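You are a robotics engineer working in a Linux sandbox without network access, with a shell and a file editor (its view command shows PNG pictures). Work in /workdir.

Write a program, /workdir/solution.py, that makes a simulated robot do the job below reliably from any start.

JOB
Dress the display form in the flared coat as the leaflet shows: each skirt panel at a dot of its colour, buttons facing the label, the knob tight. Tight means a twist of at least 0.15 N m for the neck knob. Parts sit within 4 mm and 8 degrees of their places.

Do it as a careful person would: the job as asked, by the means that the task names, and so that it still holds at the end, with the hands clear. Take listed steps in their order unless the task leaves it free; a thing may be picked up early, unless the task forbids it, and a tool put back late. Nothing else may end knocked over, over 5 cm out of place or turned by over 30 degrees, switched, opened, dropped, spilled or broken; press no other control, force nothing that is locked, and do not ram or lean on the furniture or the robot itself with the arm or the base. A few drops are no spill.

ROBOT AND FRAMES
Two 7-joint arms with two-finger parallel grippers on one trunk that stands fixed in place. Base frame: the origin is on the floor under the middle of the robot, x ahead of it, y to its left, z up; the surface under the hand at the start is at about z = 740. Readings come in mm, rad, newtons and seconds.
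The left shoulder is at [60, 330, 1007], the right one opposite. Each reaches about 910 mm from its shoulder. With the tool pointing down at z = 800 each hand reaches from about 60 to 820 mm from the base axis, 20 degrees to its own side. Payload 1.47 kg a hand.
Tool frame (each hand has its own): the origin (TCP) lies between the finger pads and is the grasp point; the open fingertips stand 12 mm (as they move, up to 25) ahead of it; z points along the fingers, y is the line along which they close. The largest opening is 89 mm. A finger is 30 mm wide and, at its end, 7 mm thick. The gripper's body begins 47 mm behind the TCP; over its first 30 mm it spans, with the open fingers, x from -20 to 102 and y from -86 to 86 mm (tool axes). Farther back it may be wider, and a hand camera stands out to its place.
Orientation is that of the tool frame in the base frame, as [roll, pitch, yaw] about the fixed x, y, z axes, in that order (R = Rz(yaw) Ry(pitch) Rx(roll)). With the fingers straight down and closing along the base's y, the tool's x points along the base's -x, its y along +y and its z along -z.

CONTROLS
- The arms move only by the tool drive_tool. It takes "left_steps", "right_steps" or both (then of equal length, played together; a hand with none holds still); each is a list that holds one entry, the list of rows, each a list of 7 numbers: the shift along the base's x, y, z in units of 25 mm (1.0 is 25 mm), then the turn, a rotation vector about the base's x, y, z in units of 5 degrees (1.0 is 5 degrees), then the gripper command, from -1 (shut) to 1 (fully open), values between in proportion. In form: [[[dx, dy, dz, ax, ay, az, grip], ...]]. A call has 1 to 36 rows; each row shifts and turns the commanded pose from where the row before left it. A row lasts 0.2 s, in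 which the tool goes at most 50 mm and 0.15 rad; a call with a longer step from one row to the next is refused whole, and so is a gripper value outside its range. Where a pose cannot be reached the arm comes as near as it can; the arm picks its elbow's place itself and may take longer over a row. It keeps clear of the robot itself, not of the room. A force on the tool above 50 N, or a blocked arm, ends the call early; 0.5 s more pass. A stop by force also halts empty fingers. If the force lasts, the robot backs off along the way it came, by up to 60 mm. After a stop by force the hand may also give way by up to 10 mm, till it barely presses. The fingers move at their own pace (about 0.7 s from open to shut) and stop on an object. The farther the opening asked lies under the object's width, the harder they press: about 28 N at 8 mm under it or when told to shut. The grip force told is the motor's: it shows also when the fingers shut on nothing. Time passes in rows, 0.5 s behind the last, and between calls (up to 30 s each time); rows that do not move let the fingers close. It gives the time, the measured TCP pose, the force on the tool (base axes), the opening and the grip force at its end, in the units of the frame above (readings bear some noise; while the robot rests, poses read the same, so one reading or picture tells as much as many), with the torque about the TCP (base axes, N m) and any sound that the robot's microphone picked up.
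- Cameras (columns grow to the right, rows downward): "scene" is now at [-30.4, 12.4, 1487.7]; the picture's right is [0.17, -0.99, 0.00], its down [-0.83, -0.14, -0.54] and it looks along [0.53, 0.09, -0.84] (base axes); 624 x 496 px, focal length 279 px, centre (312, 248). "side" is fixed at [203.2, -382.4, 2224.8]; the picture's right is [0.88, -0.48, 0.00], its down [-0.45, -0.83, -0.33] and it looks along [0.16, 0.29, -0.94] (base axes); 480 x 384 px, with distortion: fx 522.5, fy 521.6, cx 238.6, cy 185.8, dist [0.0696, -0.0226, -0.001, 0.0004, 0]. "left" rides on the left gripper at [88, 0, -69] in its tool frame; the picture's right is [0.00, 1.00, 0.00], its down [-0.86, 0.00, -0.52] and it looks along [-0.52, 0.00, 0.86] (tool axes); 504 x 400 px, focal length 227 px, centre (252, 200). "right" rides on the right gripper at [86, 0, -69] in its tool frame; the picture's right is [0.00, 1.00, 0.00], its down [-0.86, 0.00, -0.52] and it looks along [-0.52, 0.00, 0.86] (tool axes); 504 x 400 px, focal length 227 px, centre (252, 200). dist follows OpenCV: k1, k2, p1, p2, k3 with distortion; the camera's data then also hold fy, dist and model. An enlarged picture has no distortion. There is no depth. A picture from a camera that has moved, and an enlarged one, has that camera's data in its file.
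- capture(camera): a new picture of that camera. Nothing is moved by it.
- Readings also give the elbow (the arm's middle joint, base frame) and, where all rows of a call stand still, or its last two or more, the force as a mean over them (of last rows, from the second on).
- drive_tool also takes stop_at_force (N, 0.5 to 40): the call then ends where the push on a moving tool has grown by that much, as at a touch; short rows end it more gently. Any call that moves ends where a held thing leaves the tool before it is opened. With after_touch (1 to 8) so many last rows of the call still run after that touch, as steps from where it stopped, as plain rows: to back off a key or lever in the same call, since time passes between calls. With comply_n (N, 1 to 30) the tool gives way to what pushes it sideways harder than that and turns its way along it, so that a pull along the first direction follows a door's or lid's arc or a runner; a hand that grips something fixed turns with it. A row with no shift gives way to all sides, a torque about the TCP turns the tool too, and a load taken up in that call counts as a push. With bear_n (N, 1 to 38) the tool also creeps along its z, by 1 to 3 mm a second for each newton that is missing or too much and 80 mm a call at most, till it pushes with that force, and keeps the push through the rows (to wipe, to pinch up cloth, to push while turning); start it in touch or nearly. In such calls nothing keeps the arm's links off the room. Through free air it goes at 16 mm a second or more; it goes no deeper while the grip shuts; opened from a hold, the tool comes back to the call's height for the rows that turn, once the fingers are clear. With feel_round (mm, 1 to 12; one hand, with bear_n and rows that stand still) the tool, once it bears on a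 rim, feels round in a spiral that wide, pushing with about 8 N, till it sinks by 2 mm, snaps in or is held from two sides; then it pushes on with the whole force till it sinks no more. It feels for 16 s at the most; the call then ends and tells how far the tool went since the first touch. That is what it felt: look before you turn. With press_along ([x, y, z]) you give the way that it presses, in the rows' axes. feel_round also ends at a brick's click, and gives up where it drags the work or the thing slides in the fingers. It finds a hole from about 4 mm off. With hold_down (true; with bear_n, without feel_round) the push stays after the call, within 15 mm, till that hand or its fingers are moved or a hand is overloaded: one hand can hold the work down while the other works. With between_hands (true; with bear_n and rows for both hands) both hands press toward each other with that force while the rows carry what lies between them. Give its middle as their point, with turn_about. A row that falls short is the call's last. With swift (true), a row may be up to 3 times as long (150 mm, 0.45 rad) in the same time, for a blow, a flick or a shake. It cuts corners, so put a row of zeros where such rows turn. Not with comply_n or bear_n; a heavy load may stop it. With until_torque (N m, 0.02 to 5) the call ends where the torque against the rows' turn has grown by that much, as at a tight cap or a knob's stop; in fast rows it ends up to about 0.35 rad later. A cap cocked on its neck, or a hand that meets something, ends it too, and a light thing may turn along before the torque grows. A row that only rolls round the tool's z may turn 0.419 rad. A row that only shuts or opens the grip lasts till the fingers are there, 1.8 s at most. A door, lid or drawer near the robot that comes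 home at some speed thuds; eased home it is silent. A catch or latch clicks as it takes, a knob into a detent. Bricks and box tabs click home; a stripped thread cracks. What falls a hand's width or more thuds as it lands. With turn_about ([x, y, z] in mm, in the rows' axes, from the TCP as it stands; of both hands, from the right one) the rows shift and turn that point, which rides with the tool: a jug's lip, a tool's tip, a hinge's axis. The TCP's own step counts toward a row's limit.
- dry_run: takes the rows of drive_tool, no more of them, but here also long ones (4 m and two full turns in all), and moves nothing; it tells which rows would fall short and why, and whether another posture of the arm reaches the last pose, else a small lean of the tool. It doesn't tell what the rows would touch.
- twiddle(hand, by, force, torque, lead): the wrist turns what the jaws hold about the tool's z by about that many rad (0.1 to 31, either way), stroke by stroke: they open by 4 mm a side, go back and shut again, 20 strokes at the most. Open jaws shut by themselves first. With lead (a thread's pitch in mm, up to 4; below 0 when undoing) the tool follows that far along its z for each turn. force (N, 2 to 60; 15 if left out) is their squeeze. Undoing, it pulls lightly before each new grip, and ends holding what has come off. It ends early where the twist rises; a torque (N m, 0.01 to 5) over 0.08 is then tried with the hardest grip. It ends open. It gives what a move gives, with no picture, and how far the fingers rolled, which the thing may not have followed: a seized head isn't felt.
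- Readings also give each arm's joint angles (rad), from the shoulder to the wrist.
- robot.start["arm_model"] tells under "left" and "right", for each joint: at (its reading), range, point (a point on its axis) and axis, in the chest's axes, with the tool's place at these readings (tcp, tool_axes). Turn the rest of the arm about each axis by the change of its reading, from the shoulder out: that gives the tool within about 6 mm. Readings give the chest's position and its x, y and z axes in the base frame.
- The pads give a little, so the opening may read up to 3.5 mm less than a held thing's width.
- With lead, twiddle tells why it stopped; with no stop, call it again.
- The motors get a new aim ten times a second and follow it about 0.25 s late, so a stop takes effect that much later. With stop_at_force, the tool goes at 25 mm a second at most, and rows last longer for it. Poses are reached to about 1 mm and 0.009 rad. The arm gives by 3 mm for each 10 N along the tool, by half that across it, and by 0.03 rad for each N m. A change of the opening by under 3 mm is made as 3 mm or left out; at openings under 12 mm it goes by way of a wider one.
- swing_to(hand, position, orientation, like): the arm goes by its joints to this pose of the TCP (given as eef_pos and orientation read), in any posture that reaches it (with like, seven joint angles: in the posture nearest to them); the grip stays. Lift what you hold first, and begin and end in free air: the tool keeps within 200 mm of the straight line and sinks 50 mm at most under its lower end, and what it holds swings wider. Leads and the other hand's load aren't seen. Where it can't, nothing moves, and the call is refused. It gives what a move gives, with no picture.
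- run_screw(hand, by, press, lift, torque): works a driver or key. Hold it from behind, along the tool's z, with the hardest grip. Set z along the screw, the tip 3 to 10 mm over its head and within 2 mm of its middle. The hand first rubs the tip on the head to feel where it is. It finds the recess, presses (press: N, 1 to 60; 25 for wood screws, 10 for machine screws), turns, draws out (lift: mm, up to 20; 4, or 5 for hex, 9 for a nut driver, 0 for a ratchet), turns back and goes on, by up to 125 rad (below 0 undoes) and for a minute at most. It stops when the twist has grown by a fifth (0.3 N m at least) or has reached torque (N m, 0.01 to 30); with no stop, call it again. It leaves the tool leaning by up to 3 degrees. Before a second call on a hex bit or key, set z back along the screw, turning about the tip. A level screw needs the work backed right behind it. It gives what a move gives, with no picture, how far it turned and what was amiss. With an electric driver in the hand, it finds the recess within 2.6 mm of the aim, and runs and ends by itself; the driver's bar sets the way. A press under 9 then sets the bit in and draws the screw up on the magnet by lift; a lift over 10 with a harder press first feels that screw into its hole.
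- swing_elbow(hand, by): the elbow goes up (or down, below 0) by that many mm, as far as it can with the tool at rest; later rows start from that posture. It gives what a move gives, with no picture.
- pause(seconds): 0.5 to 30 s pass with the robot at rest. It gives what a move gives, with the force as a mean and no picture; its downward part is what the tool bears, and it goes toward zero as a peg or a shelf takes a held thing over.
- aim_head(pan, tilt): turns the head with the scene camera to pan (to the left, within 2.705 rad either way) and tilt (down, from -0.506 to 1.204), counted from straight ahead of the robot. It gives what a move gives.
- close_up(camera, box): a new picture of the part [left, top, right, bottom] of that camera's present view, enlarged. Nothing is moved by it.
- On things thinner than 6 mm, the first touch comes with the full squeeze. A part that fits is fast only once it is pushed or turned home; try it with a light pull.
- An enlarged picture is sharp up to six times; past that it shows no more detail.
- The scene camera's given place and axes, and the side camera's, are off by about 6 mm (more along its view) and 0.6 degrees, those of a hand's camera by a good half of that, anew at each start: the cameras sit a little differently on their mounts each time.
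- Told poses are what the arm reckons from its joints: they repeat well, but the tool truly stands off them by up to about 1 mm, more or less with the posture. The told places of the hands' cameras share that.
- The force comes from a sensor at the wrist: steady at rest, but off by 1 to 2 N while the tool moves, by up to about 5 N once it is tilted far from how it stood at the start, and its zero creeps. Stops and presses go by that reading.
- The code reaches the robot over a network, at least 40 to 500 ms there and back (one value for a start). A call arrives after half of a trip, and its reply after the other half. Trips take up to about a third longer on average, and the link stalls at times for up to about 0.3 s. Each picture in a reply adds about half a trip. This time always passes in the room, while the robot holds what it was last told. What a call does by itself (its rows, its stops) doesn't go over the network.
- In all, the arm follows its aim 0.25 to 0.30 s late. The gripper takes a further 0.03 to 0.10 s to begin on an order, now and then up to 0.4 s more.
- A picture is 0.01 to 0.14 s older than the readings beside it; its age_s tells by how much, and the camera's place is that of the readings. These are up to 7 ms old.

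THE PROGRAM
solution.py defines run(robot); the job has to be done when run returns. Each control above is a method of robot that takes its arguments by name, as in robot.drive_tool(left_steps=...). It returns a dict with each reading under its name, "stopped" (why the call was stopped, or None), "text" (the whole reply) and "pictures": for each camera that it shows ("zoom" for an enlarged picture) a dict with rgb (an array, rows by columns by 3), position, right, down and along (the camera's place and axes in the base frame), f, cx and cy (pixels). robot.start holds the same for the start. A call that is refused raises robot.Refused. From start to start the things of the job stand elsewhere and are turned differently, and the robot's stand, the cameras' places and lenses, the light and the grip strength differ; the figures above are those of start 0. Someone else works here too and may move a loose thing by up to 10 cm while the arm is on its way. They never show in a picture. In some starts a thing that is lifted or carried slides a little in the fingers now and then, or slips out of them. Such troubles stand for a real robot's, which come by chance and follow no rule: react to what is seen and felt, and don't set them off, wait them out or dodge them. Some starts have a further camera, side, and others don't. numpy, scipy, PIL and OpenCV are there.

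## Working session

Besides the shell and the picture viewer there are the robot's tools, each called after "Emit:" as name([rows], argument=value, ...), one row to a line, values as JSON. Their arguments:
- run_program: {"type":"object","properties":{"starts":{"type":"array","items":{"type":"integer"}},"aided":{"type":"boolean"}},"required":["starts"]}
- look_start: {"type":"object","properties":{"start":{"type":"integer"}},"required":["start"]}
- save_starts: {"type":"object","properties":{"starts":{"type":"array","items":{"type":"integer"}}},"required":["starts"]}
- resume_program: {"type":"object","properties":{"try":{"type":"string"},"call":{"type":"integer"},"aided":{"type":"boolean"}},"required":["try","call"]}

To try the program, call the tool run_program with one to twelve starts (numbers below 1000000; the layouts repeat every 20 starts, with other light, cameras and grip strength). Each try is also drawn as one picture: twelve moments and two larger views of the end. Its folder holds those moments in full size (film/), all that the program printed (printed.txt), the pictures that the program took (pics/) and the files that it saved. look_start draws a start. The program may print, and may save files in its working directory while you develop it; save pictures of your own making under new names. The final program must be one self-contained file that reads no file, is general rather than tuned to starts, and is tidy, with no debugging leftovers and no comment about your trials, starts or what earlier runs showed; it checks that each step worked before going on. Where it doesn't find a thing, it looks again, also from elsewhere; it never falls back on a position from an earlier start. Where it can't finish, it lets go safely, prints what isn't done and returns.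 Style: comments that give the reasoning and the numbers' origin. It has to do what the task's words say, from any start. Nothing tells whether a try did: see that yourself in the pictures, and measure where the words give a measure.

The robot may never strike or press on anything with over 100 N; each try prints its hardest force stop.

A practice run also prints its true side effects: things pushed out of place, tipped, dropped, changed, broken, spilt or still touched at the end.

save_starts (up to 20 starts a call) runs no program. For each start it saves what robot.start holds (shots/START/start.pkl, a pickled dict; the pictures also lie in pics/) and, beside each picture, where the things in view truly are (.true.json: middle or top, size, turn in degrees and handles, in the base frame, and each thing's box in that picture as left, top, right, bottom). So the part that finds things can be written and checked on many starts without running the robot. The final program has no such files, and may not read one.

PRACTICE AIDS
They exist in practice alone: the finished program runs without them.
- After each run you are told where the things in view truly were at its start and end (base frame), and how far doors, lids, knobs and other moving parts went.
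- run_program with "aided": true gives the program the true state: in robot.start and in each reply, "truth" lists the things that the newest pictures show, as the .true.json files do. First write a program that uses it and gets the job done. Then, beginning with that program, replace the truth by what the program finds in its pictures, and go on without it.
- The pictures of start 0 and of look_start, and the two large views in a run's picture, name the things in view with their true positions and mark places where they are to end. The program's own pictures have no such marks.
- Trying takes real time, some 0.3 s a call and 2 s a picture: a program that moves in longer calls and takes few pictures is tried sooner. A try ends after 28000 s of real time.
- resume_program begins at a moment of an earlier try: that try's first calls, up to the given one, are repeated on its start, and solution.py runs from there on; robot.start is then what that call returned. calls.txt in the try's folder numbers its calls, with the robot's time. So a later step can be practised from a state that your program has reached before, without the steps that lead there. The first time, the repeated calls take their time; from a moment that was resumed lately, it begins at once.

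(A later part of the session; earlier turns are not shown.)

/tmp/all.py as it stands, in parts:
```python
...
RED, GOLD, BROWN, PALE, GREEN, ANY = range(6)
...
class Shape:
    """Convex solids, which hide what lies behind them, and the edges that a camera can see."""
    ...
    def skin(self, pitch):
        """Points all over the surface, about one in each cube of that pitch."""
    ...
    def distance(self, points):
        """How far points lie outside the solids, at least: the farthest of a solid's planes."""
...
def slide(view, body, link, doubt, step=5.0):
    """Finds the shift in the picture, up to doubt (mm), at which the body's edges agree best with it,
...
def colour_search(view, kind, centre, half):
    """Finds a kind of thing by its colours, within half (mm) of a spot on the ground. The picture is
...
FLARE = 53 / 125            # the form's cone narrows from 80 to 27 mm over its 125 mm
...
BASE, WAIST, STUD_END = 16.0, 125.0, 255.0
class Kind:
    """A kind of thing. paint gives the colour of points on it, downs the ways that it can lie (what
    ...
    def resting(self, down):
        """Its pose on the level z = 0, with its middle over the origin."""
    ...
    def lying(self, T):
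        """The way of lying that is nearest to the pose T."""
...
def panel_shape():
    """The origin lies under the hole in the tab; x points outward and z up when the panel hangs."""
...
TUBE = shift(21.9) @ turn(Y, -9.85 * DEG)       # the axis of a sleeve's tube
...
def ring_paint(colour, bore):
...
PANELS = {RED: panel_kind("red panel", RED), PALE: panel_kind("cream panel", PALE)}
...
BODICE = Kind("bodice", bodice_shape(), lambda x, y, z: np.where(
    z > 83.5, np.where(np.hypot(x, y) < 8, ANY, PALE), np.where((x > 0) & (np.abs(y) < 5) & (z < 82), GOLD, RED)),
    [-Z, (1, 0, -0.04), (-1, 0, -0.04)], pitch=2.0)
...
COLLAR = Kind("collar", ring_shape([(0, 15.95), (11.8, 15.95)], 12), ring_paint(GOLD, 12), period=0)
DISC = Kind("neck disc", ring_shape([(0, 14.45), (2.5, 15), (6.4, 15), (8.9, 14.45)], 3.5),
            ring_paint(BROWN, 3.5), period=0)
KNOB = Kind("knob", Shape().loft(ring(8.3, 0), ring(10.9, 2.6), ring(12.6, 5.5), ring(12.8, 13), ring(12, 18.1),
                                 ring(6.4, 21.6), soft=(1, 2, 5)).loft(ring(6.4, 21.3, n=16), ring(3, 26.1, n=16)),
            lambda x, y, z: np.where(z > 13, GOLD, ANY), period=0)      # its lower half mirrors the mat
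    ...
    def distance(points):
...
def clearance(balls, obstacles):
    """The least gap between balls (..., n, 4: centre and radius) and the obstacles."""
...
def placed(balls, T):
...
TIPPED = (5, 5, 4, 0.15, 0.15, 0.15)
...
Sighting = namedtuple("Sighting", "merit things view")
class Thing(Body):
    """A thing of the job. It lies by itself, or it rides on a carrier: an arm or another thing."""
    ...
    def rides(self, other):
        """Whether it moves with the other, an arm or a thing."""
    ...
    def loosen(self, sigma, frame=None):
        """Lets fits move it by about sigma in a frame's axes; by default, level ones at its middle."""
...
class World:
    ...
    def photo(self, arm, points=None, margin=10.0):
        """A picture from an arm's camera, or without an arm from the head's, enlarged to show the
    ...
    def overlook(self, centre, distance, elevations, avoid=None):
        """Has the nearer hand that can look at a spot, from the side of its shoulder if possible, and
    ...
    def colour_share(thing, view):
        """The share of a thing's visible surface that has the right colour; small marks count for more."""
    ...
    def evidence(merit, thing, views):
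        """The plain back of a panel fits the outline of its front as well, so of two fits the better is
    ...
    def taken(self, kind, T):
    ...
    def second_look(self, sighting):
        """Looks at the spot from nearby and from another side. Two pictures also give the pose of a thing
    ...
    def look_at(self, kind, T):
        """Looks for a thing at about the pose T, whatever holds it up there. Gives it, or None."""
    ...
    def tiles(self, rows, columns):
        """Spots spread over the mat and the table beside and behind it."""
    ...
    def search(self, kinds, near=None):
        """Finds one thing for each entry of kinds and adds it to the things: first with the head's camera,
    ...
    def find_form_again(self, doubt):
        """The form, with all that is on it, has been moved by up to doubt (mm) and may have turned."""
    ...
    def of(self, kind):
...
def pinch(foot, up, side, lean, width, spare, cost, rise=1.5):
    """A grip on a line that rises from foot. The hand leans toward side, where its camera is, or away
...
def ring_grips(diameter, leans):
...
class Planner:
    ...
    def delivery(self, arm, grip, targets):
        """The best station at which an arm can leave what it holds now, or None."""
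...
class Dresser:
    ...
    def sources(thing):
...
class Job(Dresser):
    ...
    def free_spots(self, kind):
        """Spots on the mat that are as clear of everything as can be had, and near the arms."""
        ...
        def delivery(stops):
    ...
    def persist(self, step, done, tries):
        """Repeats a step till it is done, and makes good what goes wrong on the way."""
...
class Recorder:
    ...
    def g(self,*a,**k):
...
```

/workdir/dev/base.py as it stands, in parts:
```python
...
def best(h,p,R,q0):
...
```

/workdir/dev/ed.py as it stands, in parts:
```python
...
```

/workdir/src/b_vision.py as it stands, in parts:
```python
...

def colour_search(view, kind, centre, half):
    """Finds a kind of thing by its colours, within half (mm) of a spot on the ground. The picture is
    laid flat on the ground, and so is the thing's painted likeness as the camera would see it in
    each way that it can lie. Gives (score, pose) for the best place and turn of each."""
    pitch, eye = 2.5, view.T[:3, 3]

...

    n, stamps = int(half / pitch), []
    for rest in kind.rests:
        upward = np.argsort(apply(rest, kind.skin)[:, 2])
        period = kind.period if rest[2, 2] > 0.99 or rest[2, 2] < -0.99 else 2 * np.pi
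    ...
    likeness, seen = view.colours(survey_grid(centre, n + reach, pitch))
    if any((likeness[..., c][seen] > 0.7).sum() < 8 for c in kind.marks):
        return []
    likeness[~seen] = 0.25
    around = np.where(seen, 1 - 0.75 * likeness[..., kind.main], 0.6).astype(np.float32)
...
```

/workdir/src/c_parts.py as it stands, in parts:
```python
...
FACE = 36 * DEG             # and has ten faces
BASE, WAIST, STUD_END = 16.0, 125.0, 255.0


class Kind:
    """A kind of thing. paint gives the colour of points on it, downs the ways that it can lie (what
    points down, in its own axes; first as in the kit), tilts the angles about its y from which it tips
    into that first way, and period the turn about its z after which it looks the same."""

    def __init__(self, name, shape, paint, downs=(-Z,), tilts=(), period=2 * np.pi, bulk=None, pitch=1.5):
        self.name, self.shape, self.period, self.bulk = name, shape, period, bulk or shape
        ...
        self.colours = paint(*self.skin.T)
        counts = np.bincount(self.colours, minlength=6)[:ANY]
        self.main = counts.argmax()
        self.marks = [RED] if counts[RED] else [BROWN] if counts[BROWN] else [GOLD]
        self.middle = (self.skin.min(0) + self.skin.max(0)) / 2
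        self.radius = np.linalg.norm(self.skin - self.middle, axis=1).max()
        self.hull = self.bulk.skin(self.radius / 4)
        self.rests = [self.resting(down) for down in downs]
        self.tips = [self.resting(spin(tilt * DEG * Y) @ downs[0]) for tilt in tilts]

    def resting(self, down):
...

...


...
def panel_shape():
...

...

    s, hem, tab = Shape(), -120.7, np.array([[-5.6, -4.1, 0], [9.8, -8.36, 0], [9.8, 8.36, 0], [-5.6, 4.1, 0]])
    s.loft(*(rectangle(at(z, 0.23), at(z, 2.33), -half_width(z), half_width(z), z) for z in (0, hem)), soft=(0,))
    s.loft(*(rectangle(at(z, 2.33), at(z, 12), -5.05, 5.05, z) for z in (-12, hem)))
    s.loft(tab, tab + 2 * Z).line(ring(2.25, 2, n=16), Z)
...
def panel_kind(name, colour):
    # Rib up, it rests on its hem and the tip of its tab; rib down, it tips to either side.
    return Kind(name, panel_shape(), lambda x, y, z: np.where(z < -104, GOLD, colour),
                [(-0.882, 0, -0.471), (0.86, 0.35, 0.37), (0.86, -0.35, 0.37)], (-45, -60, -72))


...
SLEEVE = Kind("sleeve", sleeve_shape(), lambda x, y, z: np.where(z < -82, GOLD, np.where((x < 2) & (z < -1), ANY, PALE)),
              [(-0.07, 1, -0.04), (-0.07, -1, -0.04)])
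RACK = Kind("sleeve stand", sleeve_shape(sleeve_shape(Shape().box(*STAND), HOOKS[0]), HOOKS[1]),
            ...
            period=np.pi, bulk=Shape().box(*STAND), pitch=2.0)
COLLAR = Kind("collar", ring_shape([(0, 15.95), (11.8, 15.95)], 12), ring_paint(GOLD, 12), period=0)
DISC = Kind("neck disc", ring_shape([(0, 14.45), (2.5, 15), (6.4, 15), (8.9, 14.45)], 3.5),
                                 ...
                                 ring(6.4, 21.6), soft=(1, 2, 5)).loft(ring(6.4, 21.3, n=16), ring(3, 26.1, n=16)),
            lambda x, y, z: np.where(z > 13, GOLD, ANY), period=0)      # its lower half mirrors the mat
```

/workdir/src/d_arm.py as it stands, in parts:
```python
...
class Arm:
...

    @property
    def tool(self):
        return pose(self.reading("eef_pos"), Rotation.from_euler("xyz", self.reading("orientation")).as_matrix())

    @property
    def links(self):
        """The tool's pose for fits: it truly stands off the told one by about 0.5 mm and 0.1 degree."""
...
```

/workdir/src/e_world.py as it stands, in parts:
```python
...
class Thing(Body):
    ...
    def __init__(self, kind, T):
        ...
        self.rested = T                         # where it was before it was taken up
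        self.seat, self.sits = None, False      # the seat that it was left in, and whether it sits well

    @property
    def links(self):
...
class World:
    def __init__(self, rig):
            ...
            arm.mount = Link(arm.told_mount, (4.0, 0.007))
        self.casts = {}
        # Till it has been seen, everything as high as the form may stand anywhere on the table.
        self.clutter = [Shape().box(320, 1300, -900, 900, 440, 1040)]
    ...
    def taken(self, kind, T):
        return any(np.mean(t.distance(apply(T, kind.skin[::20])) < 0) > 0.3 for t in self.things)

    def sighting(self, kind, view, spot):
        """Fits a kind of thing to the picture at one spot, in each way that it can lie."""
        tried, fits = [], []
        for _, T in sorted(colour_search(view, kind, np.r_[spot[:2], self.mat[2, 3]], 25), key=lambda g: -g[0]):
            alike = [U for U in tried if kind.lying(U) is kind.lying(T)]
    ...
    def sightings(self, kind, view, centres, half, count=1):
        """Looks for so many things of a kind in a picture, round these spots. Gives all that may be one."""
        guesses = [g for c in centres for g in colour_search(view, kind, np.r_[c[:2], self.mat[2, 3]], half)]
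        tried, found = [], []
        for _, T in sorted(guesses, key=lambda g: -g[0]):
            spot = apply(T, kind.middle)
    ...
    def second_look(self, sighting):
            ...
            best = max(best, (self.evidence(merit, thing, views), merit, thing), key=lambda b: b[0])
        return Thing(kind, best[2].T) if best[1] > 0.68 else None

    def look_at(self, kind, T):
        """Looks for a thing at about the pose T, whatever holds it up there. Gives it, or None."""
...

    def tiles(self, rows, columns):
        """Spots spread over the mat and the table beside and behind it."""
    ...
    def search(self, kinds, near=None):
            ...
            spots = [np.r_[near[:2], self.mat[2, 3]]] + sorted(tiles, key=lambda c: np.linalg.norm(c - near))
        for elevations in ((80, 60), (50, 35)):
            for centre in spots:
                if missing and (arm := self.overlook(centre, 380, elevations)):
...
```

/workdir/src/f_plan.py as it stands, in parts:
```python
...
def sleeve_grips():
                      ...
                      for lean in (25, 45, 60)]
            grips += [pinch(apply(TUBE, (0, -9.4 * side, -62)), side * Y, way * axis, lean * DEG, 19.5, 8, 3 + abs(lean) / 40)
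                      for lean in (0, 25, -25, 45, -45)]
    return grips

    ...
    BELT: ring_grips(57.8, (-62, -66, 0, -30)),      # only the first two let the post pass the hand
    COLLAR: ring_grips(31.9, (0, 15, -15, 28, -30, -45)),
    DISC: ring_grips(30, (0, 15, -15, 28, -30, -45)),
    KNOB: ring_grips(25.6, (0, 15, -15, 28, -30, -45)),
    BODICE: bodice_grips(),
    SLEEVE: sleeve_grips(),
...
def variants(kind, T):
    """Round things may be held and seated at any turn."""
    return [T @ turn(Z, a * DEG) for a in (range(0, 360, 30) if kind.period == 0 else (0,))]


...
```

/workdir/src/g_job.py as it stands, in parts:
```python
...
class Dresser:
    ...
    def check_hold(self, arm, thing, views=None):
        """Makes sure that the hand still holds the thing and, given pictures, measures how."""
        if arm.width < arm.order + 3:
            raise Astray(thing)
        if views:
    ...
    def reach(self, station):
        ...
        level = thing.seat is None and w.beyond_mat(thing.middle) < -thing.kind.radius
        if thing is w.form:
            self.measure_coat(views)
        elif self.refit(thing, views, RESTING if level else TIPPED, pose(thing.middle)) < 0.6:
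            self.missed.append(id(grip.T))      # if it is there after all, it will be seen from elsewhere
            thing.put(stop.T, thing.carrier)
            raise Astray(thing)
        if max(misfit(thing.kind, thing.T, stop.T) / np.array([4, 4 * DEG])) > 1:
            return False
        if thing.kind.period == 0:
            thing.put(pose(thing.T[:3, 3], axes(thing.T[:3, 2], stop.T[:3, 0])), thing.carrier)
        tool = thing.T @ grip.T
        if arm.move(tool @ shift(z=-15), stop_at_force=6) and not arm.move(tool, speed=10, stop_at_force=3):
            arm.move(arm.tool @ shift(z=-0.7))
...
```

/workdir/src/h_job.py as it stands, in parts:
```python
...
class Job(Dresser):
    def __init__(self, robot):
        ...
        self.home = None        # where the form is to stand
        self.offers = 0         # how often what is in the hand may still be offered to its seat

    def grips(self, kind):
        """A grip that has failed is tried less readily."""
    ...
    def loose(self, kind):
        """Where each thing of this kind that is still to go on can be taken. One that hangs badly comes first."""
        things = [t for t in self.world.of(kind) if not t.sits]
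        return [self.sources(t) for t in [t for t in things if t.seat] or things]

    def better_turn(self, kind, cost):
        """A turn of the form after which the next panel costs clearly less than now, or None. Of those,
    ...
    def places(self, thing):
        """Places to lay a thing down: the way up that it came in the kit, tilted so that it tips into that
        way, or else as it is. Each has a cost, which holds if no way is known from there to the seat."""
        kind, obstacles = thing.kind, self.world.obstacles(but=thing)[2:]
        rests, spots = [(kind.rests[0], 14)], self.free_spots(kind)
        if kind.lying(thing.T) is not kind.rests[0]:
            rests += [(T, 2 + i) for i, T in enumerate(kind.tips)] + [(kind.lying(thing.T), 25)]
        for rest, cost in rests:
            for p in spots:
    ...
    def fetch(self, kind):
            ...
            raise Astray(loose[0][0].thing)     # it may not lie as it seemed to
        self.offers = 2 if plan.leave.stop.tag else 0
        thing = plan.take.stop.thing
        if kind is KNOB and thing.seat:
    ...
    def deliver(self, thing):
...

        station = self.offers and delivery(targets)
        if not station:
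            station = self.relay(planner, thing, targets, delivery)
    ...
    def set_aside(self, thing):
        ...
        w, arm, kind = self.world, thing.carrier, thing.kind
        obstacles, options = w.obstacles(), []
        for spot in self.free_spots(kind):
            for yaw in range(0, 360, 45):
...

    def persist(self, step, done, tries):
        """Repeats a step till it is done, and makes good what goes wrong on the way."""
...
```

```bash
cd /workdir; cp -r src /tmp/src_ctx9a; python3 - <<'E'
exec(open('/workdir/dev/ed.py').read())
# kinds
sub(C,'''    points down, in its own axes; first as in the kit), tilts the angles about its y from which it tips
    into that first way, and period the turn about its z after which it looks the same."""

    def __init__(self, name, shape, paint, downs=(-Z,), tilts=(), period=2 * np.pi, bulk=None, pitch=1.5):''','''    points down, in its own axes; first as in the kit), tips the same for poses from which it tips over
    into a handier way, and period the turn about its z after which it looks the same."""

    def __init__(self, name, shape, paint, downs=(-Z,), tips=(), period=2 * np.pi, bulk=None, pitch=1.5):''')
sub(C,'''        counts = np.bincount(self.colours, minlength=6)[:ANY]
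        self.main = counts.argmax()
        self.marks = [RED] if counts[RED] else [BROWN] if counts[BROWN] else [GOLD]
''','''        self.main = np.bincount(self.colours, minlength=6)[:ANY].argmax()
''')
sub(C,'''        self.rests = [self.resting(down) for down in downs]
        self.tips = [self.resting(spin(tilt * DEG * Y) @ downs[0]) for tilt in tilts]
''','''        self.rests, self.tips = ([self.resting(down) for down in ways] for ways in (downs, tips))
''')
sub(C,'''    # Rib up, it rests on its hem and the tip of its tab; rib down, it tips to either side.
    return Kind(name, panel_shape(), lambda x, y, z: np.where(z < -104, GOLD, colour),
                [(-0.882, 0, -0.471), (0.86, 0.35, 0.37), (0.86, -0.35, 0.37)], (-45, -60, -72))
''','''    """Only its front has the gold hem. Rib up, it rests on the hem and the tip of its tab; rib down, it
    lies flat on the rib or tips to either side."""
    down = np.array([-0.882, 0, -0.471])
    return Kind(name, panel_shape(), lambda x, y, z: np.where((z < -104) & (x + FLARE * z > 8.5), GOLD, colour),
                [down, (1, 0, FLARE), (0.86, 0.35, 0.37), (0.86, -0.35, 0.37)],
                [spin(tilt * DEG * Y) @ down for tilt in (-45, -60, -72)])
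''')
sub(C,'''              [(-0.07, 1, -0.04), (-0.07, -1, -0.04)])''','''              [(-0.07, 1, -0.04), (-0.07, -1, -0.04)],
              [TUBE[:3, :3] @ (0, side * np.cos(a), np.sin(a)) for a in (58 * DEG, 68 * DEG) for side in (1, -1)])''')
sub(C,'''ring_paint(GOLD, 12), period=0)''','''ring_paint(GOLD, 12), [-Z, X], period=0)''')
sub(C,'''            lambda x, y, z: np.where(z > 13, GOLD, ANY), period=0)      # its lower half mirrors the mat''','''            lambda x, y, z: np.where(z > 13, GOLD, ANY), [-Z, X], period=0)      # its lower half mirrors the mat''')
# colour search
sub(B,'def colour_search(view, kind, centre, half):','def colour_search(view, kind, rests, centre, half):')
sub(B,'''    each way that it can lie. Gives''','''    each of these ways to lie. Gives''')
sub(B,'    for rest in kind.rests:\n        upward','    for rest in rests:\n        upward')
sub(B,'''    if any((likeness[..., c][seen] > 0.7).sum() < 8 for c in kind.marks):
        return []
''','')
sub(E,'''    def sighting(self, kind, view, spot):
        """Fits a kind of thing to the picture at one spot, in each way that it can lie."""
        tried, fits = [], []
        for _, T in sorted(colour_search(view, kind, np.r_[spot[:2], self.mat[2, 3]], 25), key=lambda g: -g[0]):''','''    def guesses(self, kind, view, centres, half):
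        """Poses that the colours round these spots suggest, the best first. At first, things are taken to
        lie as in the kit, except the bodice, which easily falls over."""
        rests = kind.rests if self.upset or kind is BODICE else kind.rests[:1]
        found = [g for c in centres for g in colour_search(view, kind, rests, np.r_[c[:2], self.mat[2, 3]], half)]
        return [T for _, T in sorted(found, key=lambda g: -g[0])]

    def sighting(self, kind, view, spot):
        """Fits a kind of thing to the picture at one spot, in each way that it can lie."""
        tried, fits = [], []
        for T in self.guesses(kind, view, [spot], 25):''')
sub(E,'''        guesses = [g for c in centres for g in colour_search(view, kind, np.r_[c[:2], self.mat[2, 3]], half)]
        tried, found = [], []
        for _, T in sorted(guesses, key=lambda g: -g[0]):''','''        tried, found = [], []
        for T in self.guesses(kind, view, centres, half):''')
sub(E,'''        self.casts = {}
''','''        self.casts = {}         # each camera's colour cast
        self.upset = False      # whether things may lie any way up
''')
sub(E,'''        for elevations in ((80, 60), (50, 35)):
            for centre in spots:''','''        self.upset = True
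        for elevations in ((80, 60), (50, 35)):
            for centre in spots:''')
sub(E,'''        return any(np.mean(t.distance(apply(T, kind.skin[::20])) < 0) > 0.3 for t in self.things)
''','''        """Whether a thing that is known already fills that place."""
        return any(np.mean(t.distance(apply(T, kind.skin[::20])) < 0) > 0.3
                   or (t.kind is kind and max(gap(t.T, T) / np.array([6, 8 * DEG])) < 1) for t in self.things)
''')
cut(E,'    def look_at(self, kind, T):','    def tiles(','''    def look_at(self, kind, poses):
        """Looks for a thing at about one of these poses, whatever holds it up there. Gives it, or None."""
        things, fits = [Thing(kind, T).loosen(TIPPED) for T in poses], []
        corners = np.vstack([thing.corners for thing in things])
        view = self.photo(self.overlook(corners.mean(0), 300, (55, 70, 40)), corners, 35)
        for thing in sorted(things, key=lambda t: -self.colour_share(t, view))[:12]:
            slide(view, thing, thing.own[0], 8)
            merit = self.merit(thing, [view], 4)
            if merit > 0.35 and not self.taken(kind, thing.T):
                fits.append((merit, thing))
        fits.sort(key=lambda f: -self.evidence(*f, [view]))
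        return self.second_look(Sighting(fits[0][0], [thing for _, thing in fits[:5]], view)) if fits else None

    def leaning(self, kind, near):
        """The poses in which a panel that has slid down one side of the form may stand against it, with
        its hem on the base or the mat."""
        coat = [t.distance for t in self.things if t.rides(self.form)]
        upper = np.array([(*p, 0) for p in kind.hull if p[2] > -100])
        tilts = np.array([turn(Y, -a * DEG) @ shift(-7.5 - FLARE * HEM, 0, HEM) for a in range(-8, 45)])
        side = np.arctan2(*apply(inv(self.form.T), near)[1::-1])
        for a in range(-48, 49, 4):
            for radius, z in ((90, 0), (103, -BASE), (114, -BASE), (126, -BASE), (140, -BASE)):
                poses = self.form.T @ turn(Z, side + a * DEG) @ shift(radius, 0, z) @ tilts
                yield poses[np.argmax(clearance(placed(upper, poses), coat) < 0.5)]

''')
sub(E,'''        return Thing(kind, best[2].T) if best[1] > 0.68 else None''','''        return Thing(kind, best[2].T) if best[1] > 0.68 and not self.taken(kind, best[2].T) else None''')
sub(C,'''BASE, WAIST, STUD_END = 16.0, 125.0, 255.0
''','''BASE, WAIST, STUD_END = 16.0, 125.0, 255.0
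HEM = 120.7                 # how far a panel hangs below its tab
''')
sub(C,'''    s, hem, tab = Shape(), -120.7, np.array(''','''    s, tab = Shape(), np.array(''')
sub(C,'for z in (0, hem)), soft','for z in (0, -HEM)), soft')
sub(C,'for z in (-12, hem)))','for z in (-12, -HEM)))')
sub(E,'''        self.seat, self.sits = None, False      # the seat that it was left in, and whether it sits well
''','''        self.seat, self.sits = None, False      # the seat that it was left in, and whether it sits well
        self.strayed = False                    # whether it has come to lie here by chance
''')
# grips
sub(F,'''            grips += [pinch(apply(TUBE, (0, -9.4 * side, -62)), side * Y, way * axis, lean * DEG, 19.5, 8, 3 + abs(lean) / 40)
                      for lean in (0, 25, -25, 45, -45)]
''','''            for out in (TUBE[:3, :3] @ heading(side * a * DEG) for a in (68, 90, 112)):
                grips += [pinch(apply(TUBE, (0, 0, -62)) - 7 * out, out, way * axis, lean * DEG, 19.5, 8, 3 + abs(lean) / 40)
                          for lean in (0, 28, -25, -45, -62)]
''')
sub(F,'''    COLLAR: ring_grips(31.9, (0, 15, -15, 28, -30, -45)),
    DISC: ring_grips(30, (0, 15, -15, 28, -30, -45)),
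    KNOB: ring_grips(25.6, (0, 15, -15, 28, -30, -45)),
''','''    COLLAR: ring_grips(31.9, (0, 15, -15, 28, -30, -45, -62)),      # the last also takes it off its side
    DISC: ring_grips(30, (0, 15, -15, 28, -30, -45)),
    KNOB: ring_grips(25.6, (0, 15, -15, 28, -30, -45, -62)),
''')
sub(F,'''    """Round things may be held and seated at any turn."""
    return [T @ turn(Z, a * DEG) for a in (range(0, 360, 30) if kind.period == 0 else (0,))]
''','''    """Round things may be held and seated at any turn. If they lie on their side, one turn is level."""
    if kind.period:
        return [T]
    start = pose(T[:3, 3], axes(T[:3, 2], Z)) if abs(T[2, 2]) < 0.7 else T
    return [start @ turn(Z, a * DEG) for a in range(0, 360, 30)]
''')
# job
sub(H,'''        """Where each thing of this kind that is still to go on can be taken. One that hangs badly comes first."""
        things = [t for t in self.world.of(kind) if not t.sits]
        return [self.sources(t) for t in [t for t in things if t.seat] or things]
''','''        """Where each thing of this kind that is still to go on can be taken. One that hangs badly comes
        first, and so does one that has strayed, since it may lie on top of the others."""
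        things = [t for t in self.world.of(kind) if not t.sits]
        return [self.sources(t) for t in [t for t in things if t.seat or t.strayed] or things]
''')
sub(H,'''        """Places to lay a thing down: the way up that it came in the kit, tilted so that it tips into that
        way, or else as it is. Each has a cost, which holds if no way is known from there to the seat."""
        kind, obstacles = thing.kind, self.world.obstacles(but=thing)[2:]
        rests, spots = [(kind.rests[0], 14)], self.free_spots(kind)
        if kind.lying(thing.T) is not kind.rests[0]:
            rests += [(T, 2 + i) for i, T in enumerate(kind.tips)] + [(kind.lying(thing.T), 25)]
''','''        """Places to lay a thing down: the way up that it came in the kit, tilted so that it tips over, or
        else the way up that it lay. Each has a cost, which holds if no way is known from there to the seat."""
        kind, obstacles = thing.kind, self.world.obstacles(but=thing)[2:]
        rests, spots, lay = [(kind.rests[0], 14)], self.free_spots(kind), kind.lying(thing.rested)
        rests += [(lay, 25)] * (lay is not kind.rests[0])
        rests += [(T, 6 + i) for i, T in enumerate(kind.tips) if kind.lying(T) is not lay]
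''')
sub(H,'''        self.offers = 2 if plan.leave.stop.tag else 0
''','''        self.offers, self.meant = 2 if plan.leave.stop.tag else 0, plan.leave.stop.T[:3, 3]
''')
sub(H,'''        self.offers = 0         # how often what is in the hand may still be offered to its seat
''','''        self.offers = 0         # how often what is in the hand may still be offered to its seat
        self.meant = None       # where it was meant to go
''')
sub(H,'''        station = self.offers and delivery(targets)
''','''        meant = [stop for stop in targets if np.linalg.norm(stop.T[:3, 3] - self.meant) < 5]
        station = self.offers and (delivery(meant) or delivery(targets))
''')
sub(H,'''        obstacles, options = w.obstacles(), []
        for spot in self.free_spots(kind):''','''        if not arm.holds:
            return
        obstacles, options = w.obstacles(), []
        for spot in self.free_spots(kind):''')
sub(G,'        if arm.width < arm.order + 3:\n','        if not arm.holds:\n')
sub(D,'''    @property
    def other(self):''','''    @property
    def holds(self):
        return self.width >= self.order + 3

    @property
    def other(self):''')
cut(H,'''        if thing is w.form:
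            w.find_form_again(100)''','    def persist(','''        if thing is w.form:
            return w.find_form_again(100)
        found = w.look_at(thing.kind, [last])
        if not found and thing.kind in PANELS.values() and np.linalg.norm((thing.middle - w.form.middle)[:2]) < 190:
            found = w.look_at(thing.kind, w.leaning(thing.kind, thing.middle))
        if found:
            w.things.append(found)
        elif w.search([thing.kind], thing.middle):
            raise Failed(f"the {thing.kind.name} is not to be found again")
        w.things[-1].strayed = gap(w.things[-1].T, last)[0] > 8

''')
E
python3 dev/shadow.py | grep -v "undefined \[\]"; sed -n 30,80p src/a_geometry.py
```

```text
def spin(rotvec):
    return Rotation.from_rotvec(rotvec).as_matrix()


def shift(x=0.0, y=0.0, z=0.0):
    return pose((x, y, z))


def turn(axis, angle):
    return pose(R=spin(np.asarray(axis) * angle))


def axes(z, x):
    """The rotation with this z axis whose x axis lies as near to x as it can."""
    z = unit(z)
    x = unit(np.asarray(x, float) - z * np.dot(x, z))
    return np.column_stack([x, np.cross(z, x), z])


def inv(T):
    return pose(-T[:3, :3].T @ T[:3, 3], T[:3, :3].T)


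def apply(T, points):
    return np.asarray(points, float) @ T[:3, :3].T + T[:3, 3]


def rotvec(R):
    return Rotation.from_matrix(R[:3, :3]).as_rotvec()


def twist(T):
    return np.r_[T[:3, 3], rotvec(T)]


def gap(A, B):
    """Distance and angle between two poses."""
    d = twist(inv(A) @ B)
    return np.linalg.norm(d[:3]), np.linalg.norm(d[3:])


def between(A, B, t):
    return pose(A[:3, 3] + t * (B[:3, 3] - A[:3, 3]),
                spin(t * rotvec(B[:3, :3] @ A[:3, :3].T)) @ A[:3, :3])


def heading(azimuth, elevation=0.0):
    return np.array([np.cos(azimuth) * np.cos(elevation), np.sin(azimuth) * np.cos(elevation),
                     np.sin(elevation)])
```

```bash
cd /workdir; ls; wc -l src/*; cat dev/mk.sh; ls dev; ls -d /tmp/src_ctx* ; ls runs 2>/dev/null | tail
```

```text
__pycache__
dev
pics
runs
shots
solution.py
src
start0
    91 src/a_geometry.py
   404 src/b_vision.py
   154 src/c_parts.py
   406 src/d_arm.py
   534 src/e_world.py
   159 src/f_plan.py
   375 src/g_job.py
   325 src/h_job.py
  2448 total
#!/bin/bash
# mk.sh letters tail-file...
cd /workdir; L=$1; shift
: > solution.py
for f in src/*.py; do b=$(basename $f); if [[ $L == *${b:0:1}* ]]; then cat $f >> solution.py; printf '\n\n' >> solution.py; fi; done
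cat "$@" >> solution.py
__pycache__
armov.py
ba0.pkl
ba0.py
base.py
bench_survey.py
c1.py
chaos.py
dbg.py
det.py
ed.py
explore.py
fitform.py
fitparts.py
fitparts2.py
fitrings.py
fitsleeve.py
k0.py
kin.py
mk.sh
mont.py
off.py
pics.py
r.py
rec.py
replay.py
shadow.py
show.py
sim.py
simall.py
t1.py
t10.py
t2.py
t3.py
t4.py
t5.py
t6.py
t7.py
t8.py
t9.py
tools.py
upto.py
/tmp/src_ctx5
/tmp/src_ctx6
/tmp/src_ctx7
/tmp/src_ctx9a
030_start129
030_start133
030_start134
030_start137
031_start0
031_start10
031_start12
031_start16
031_start2
031_start4
```

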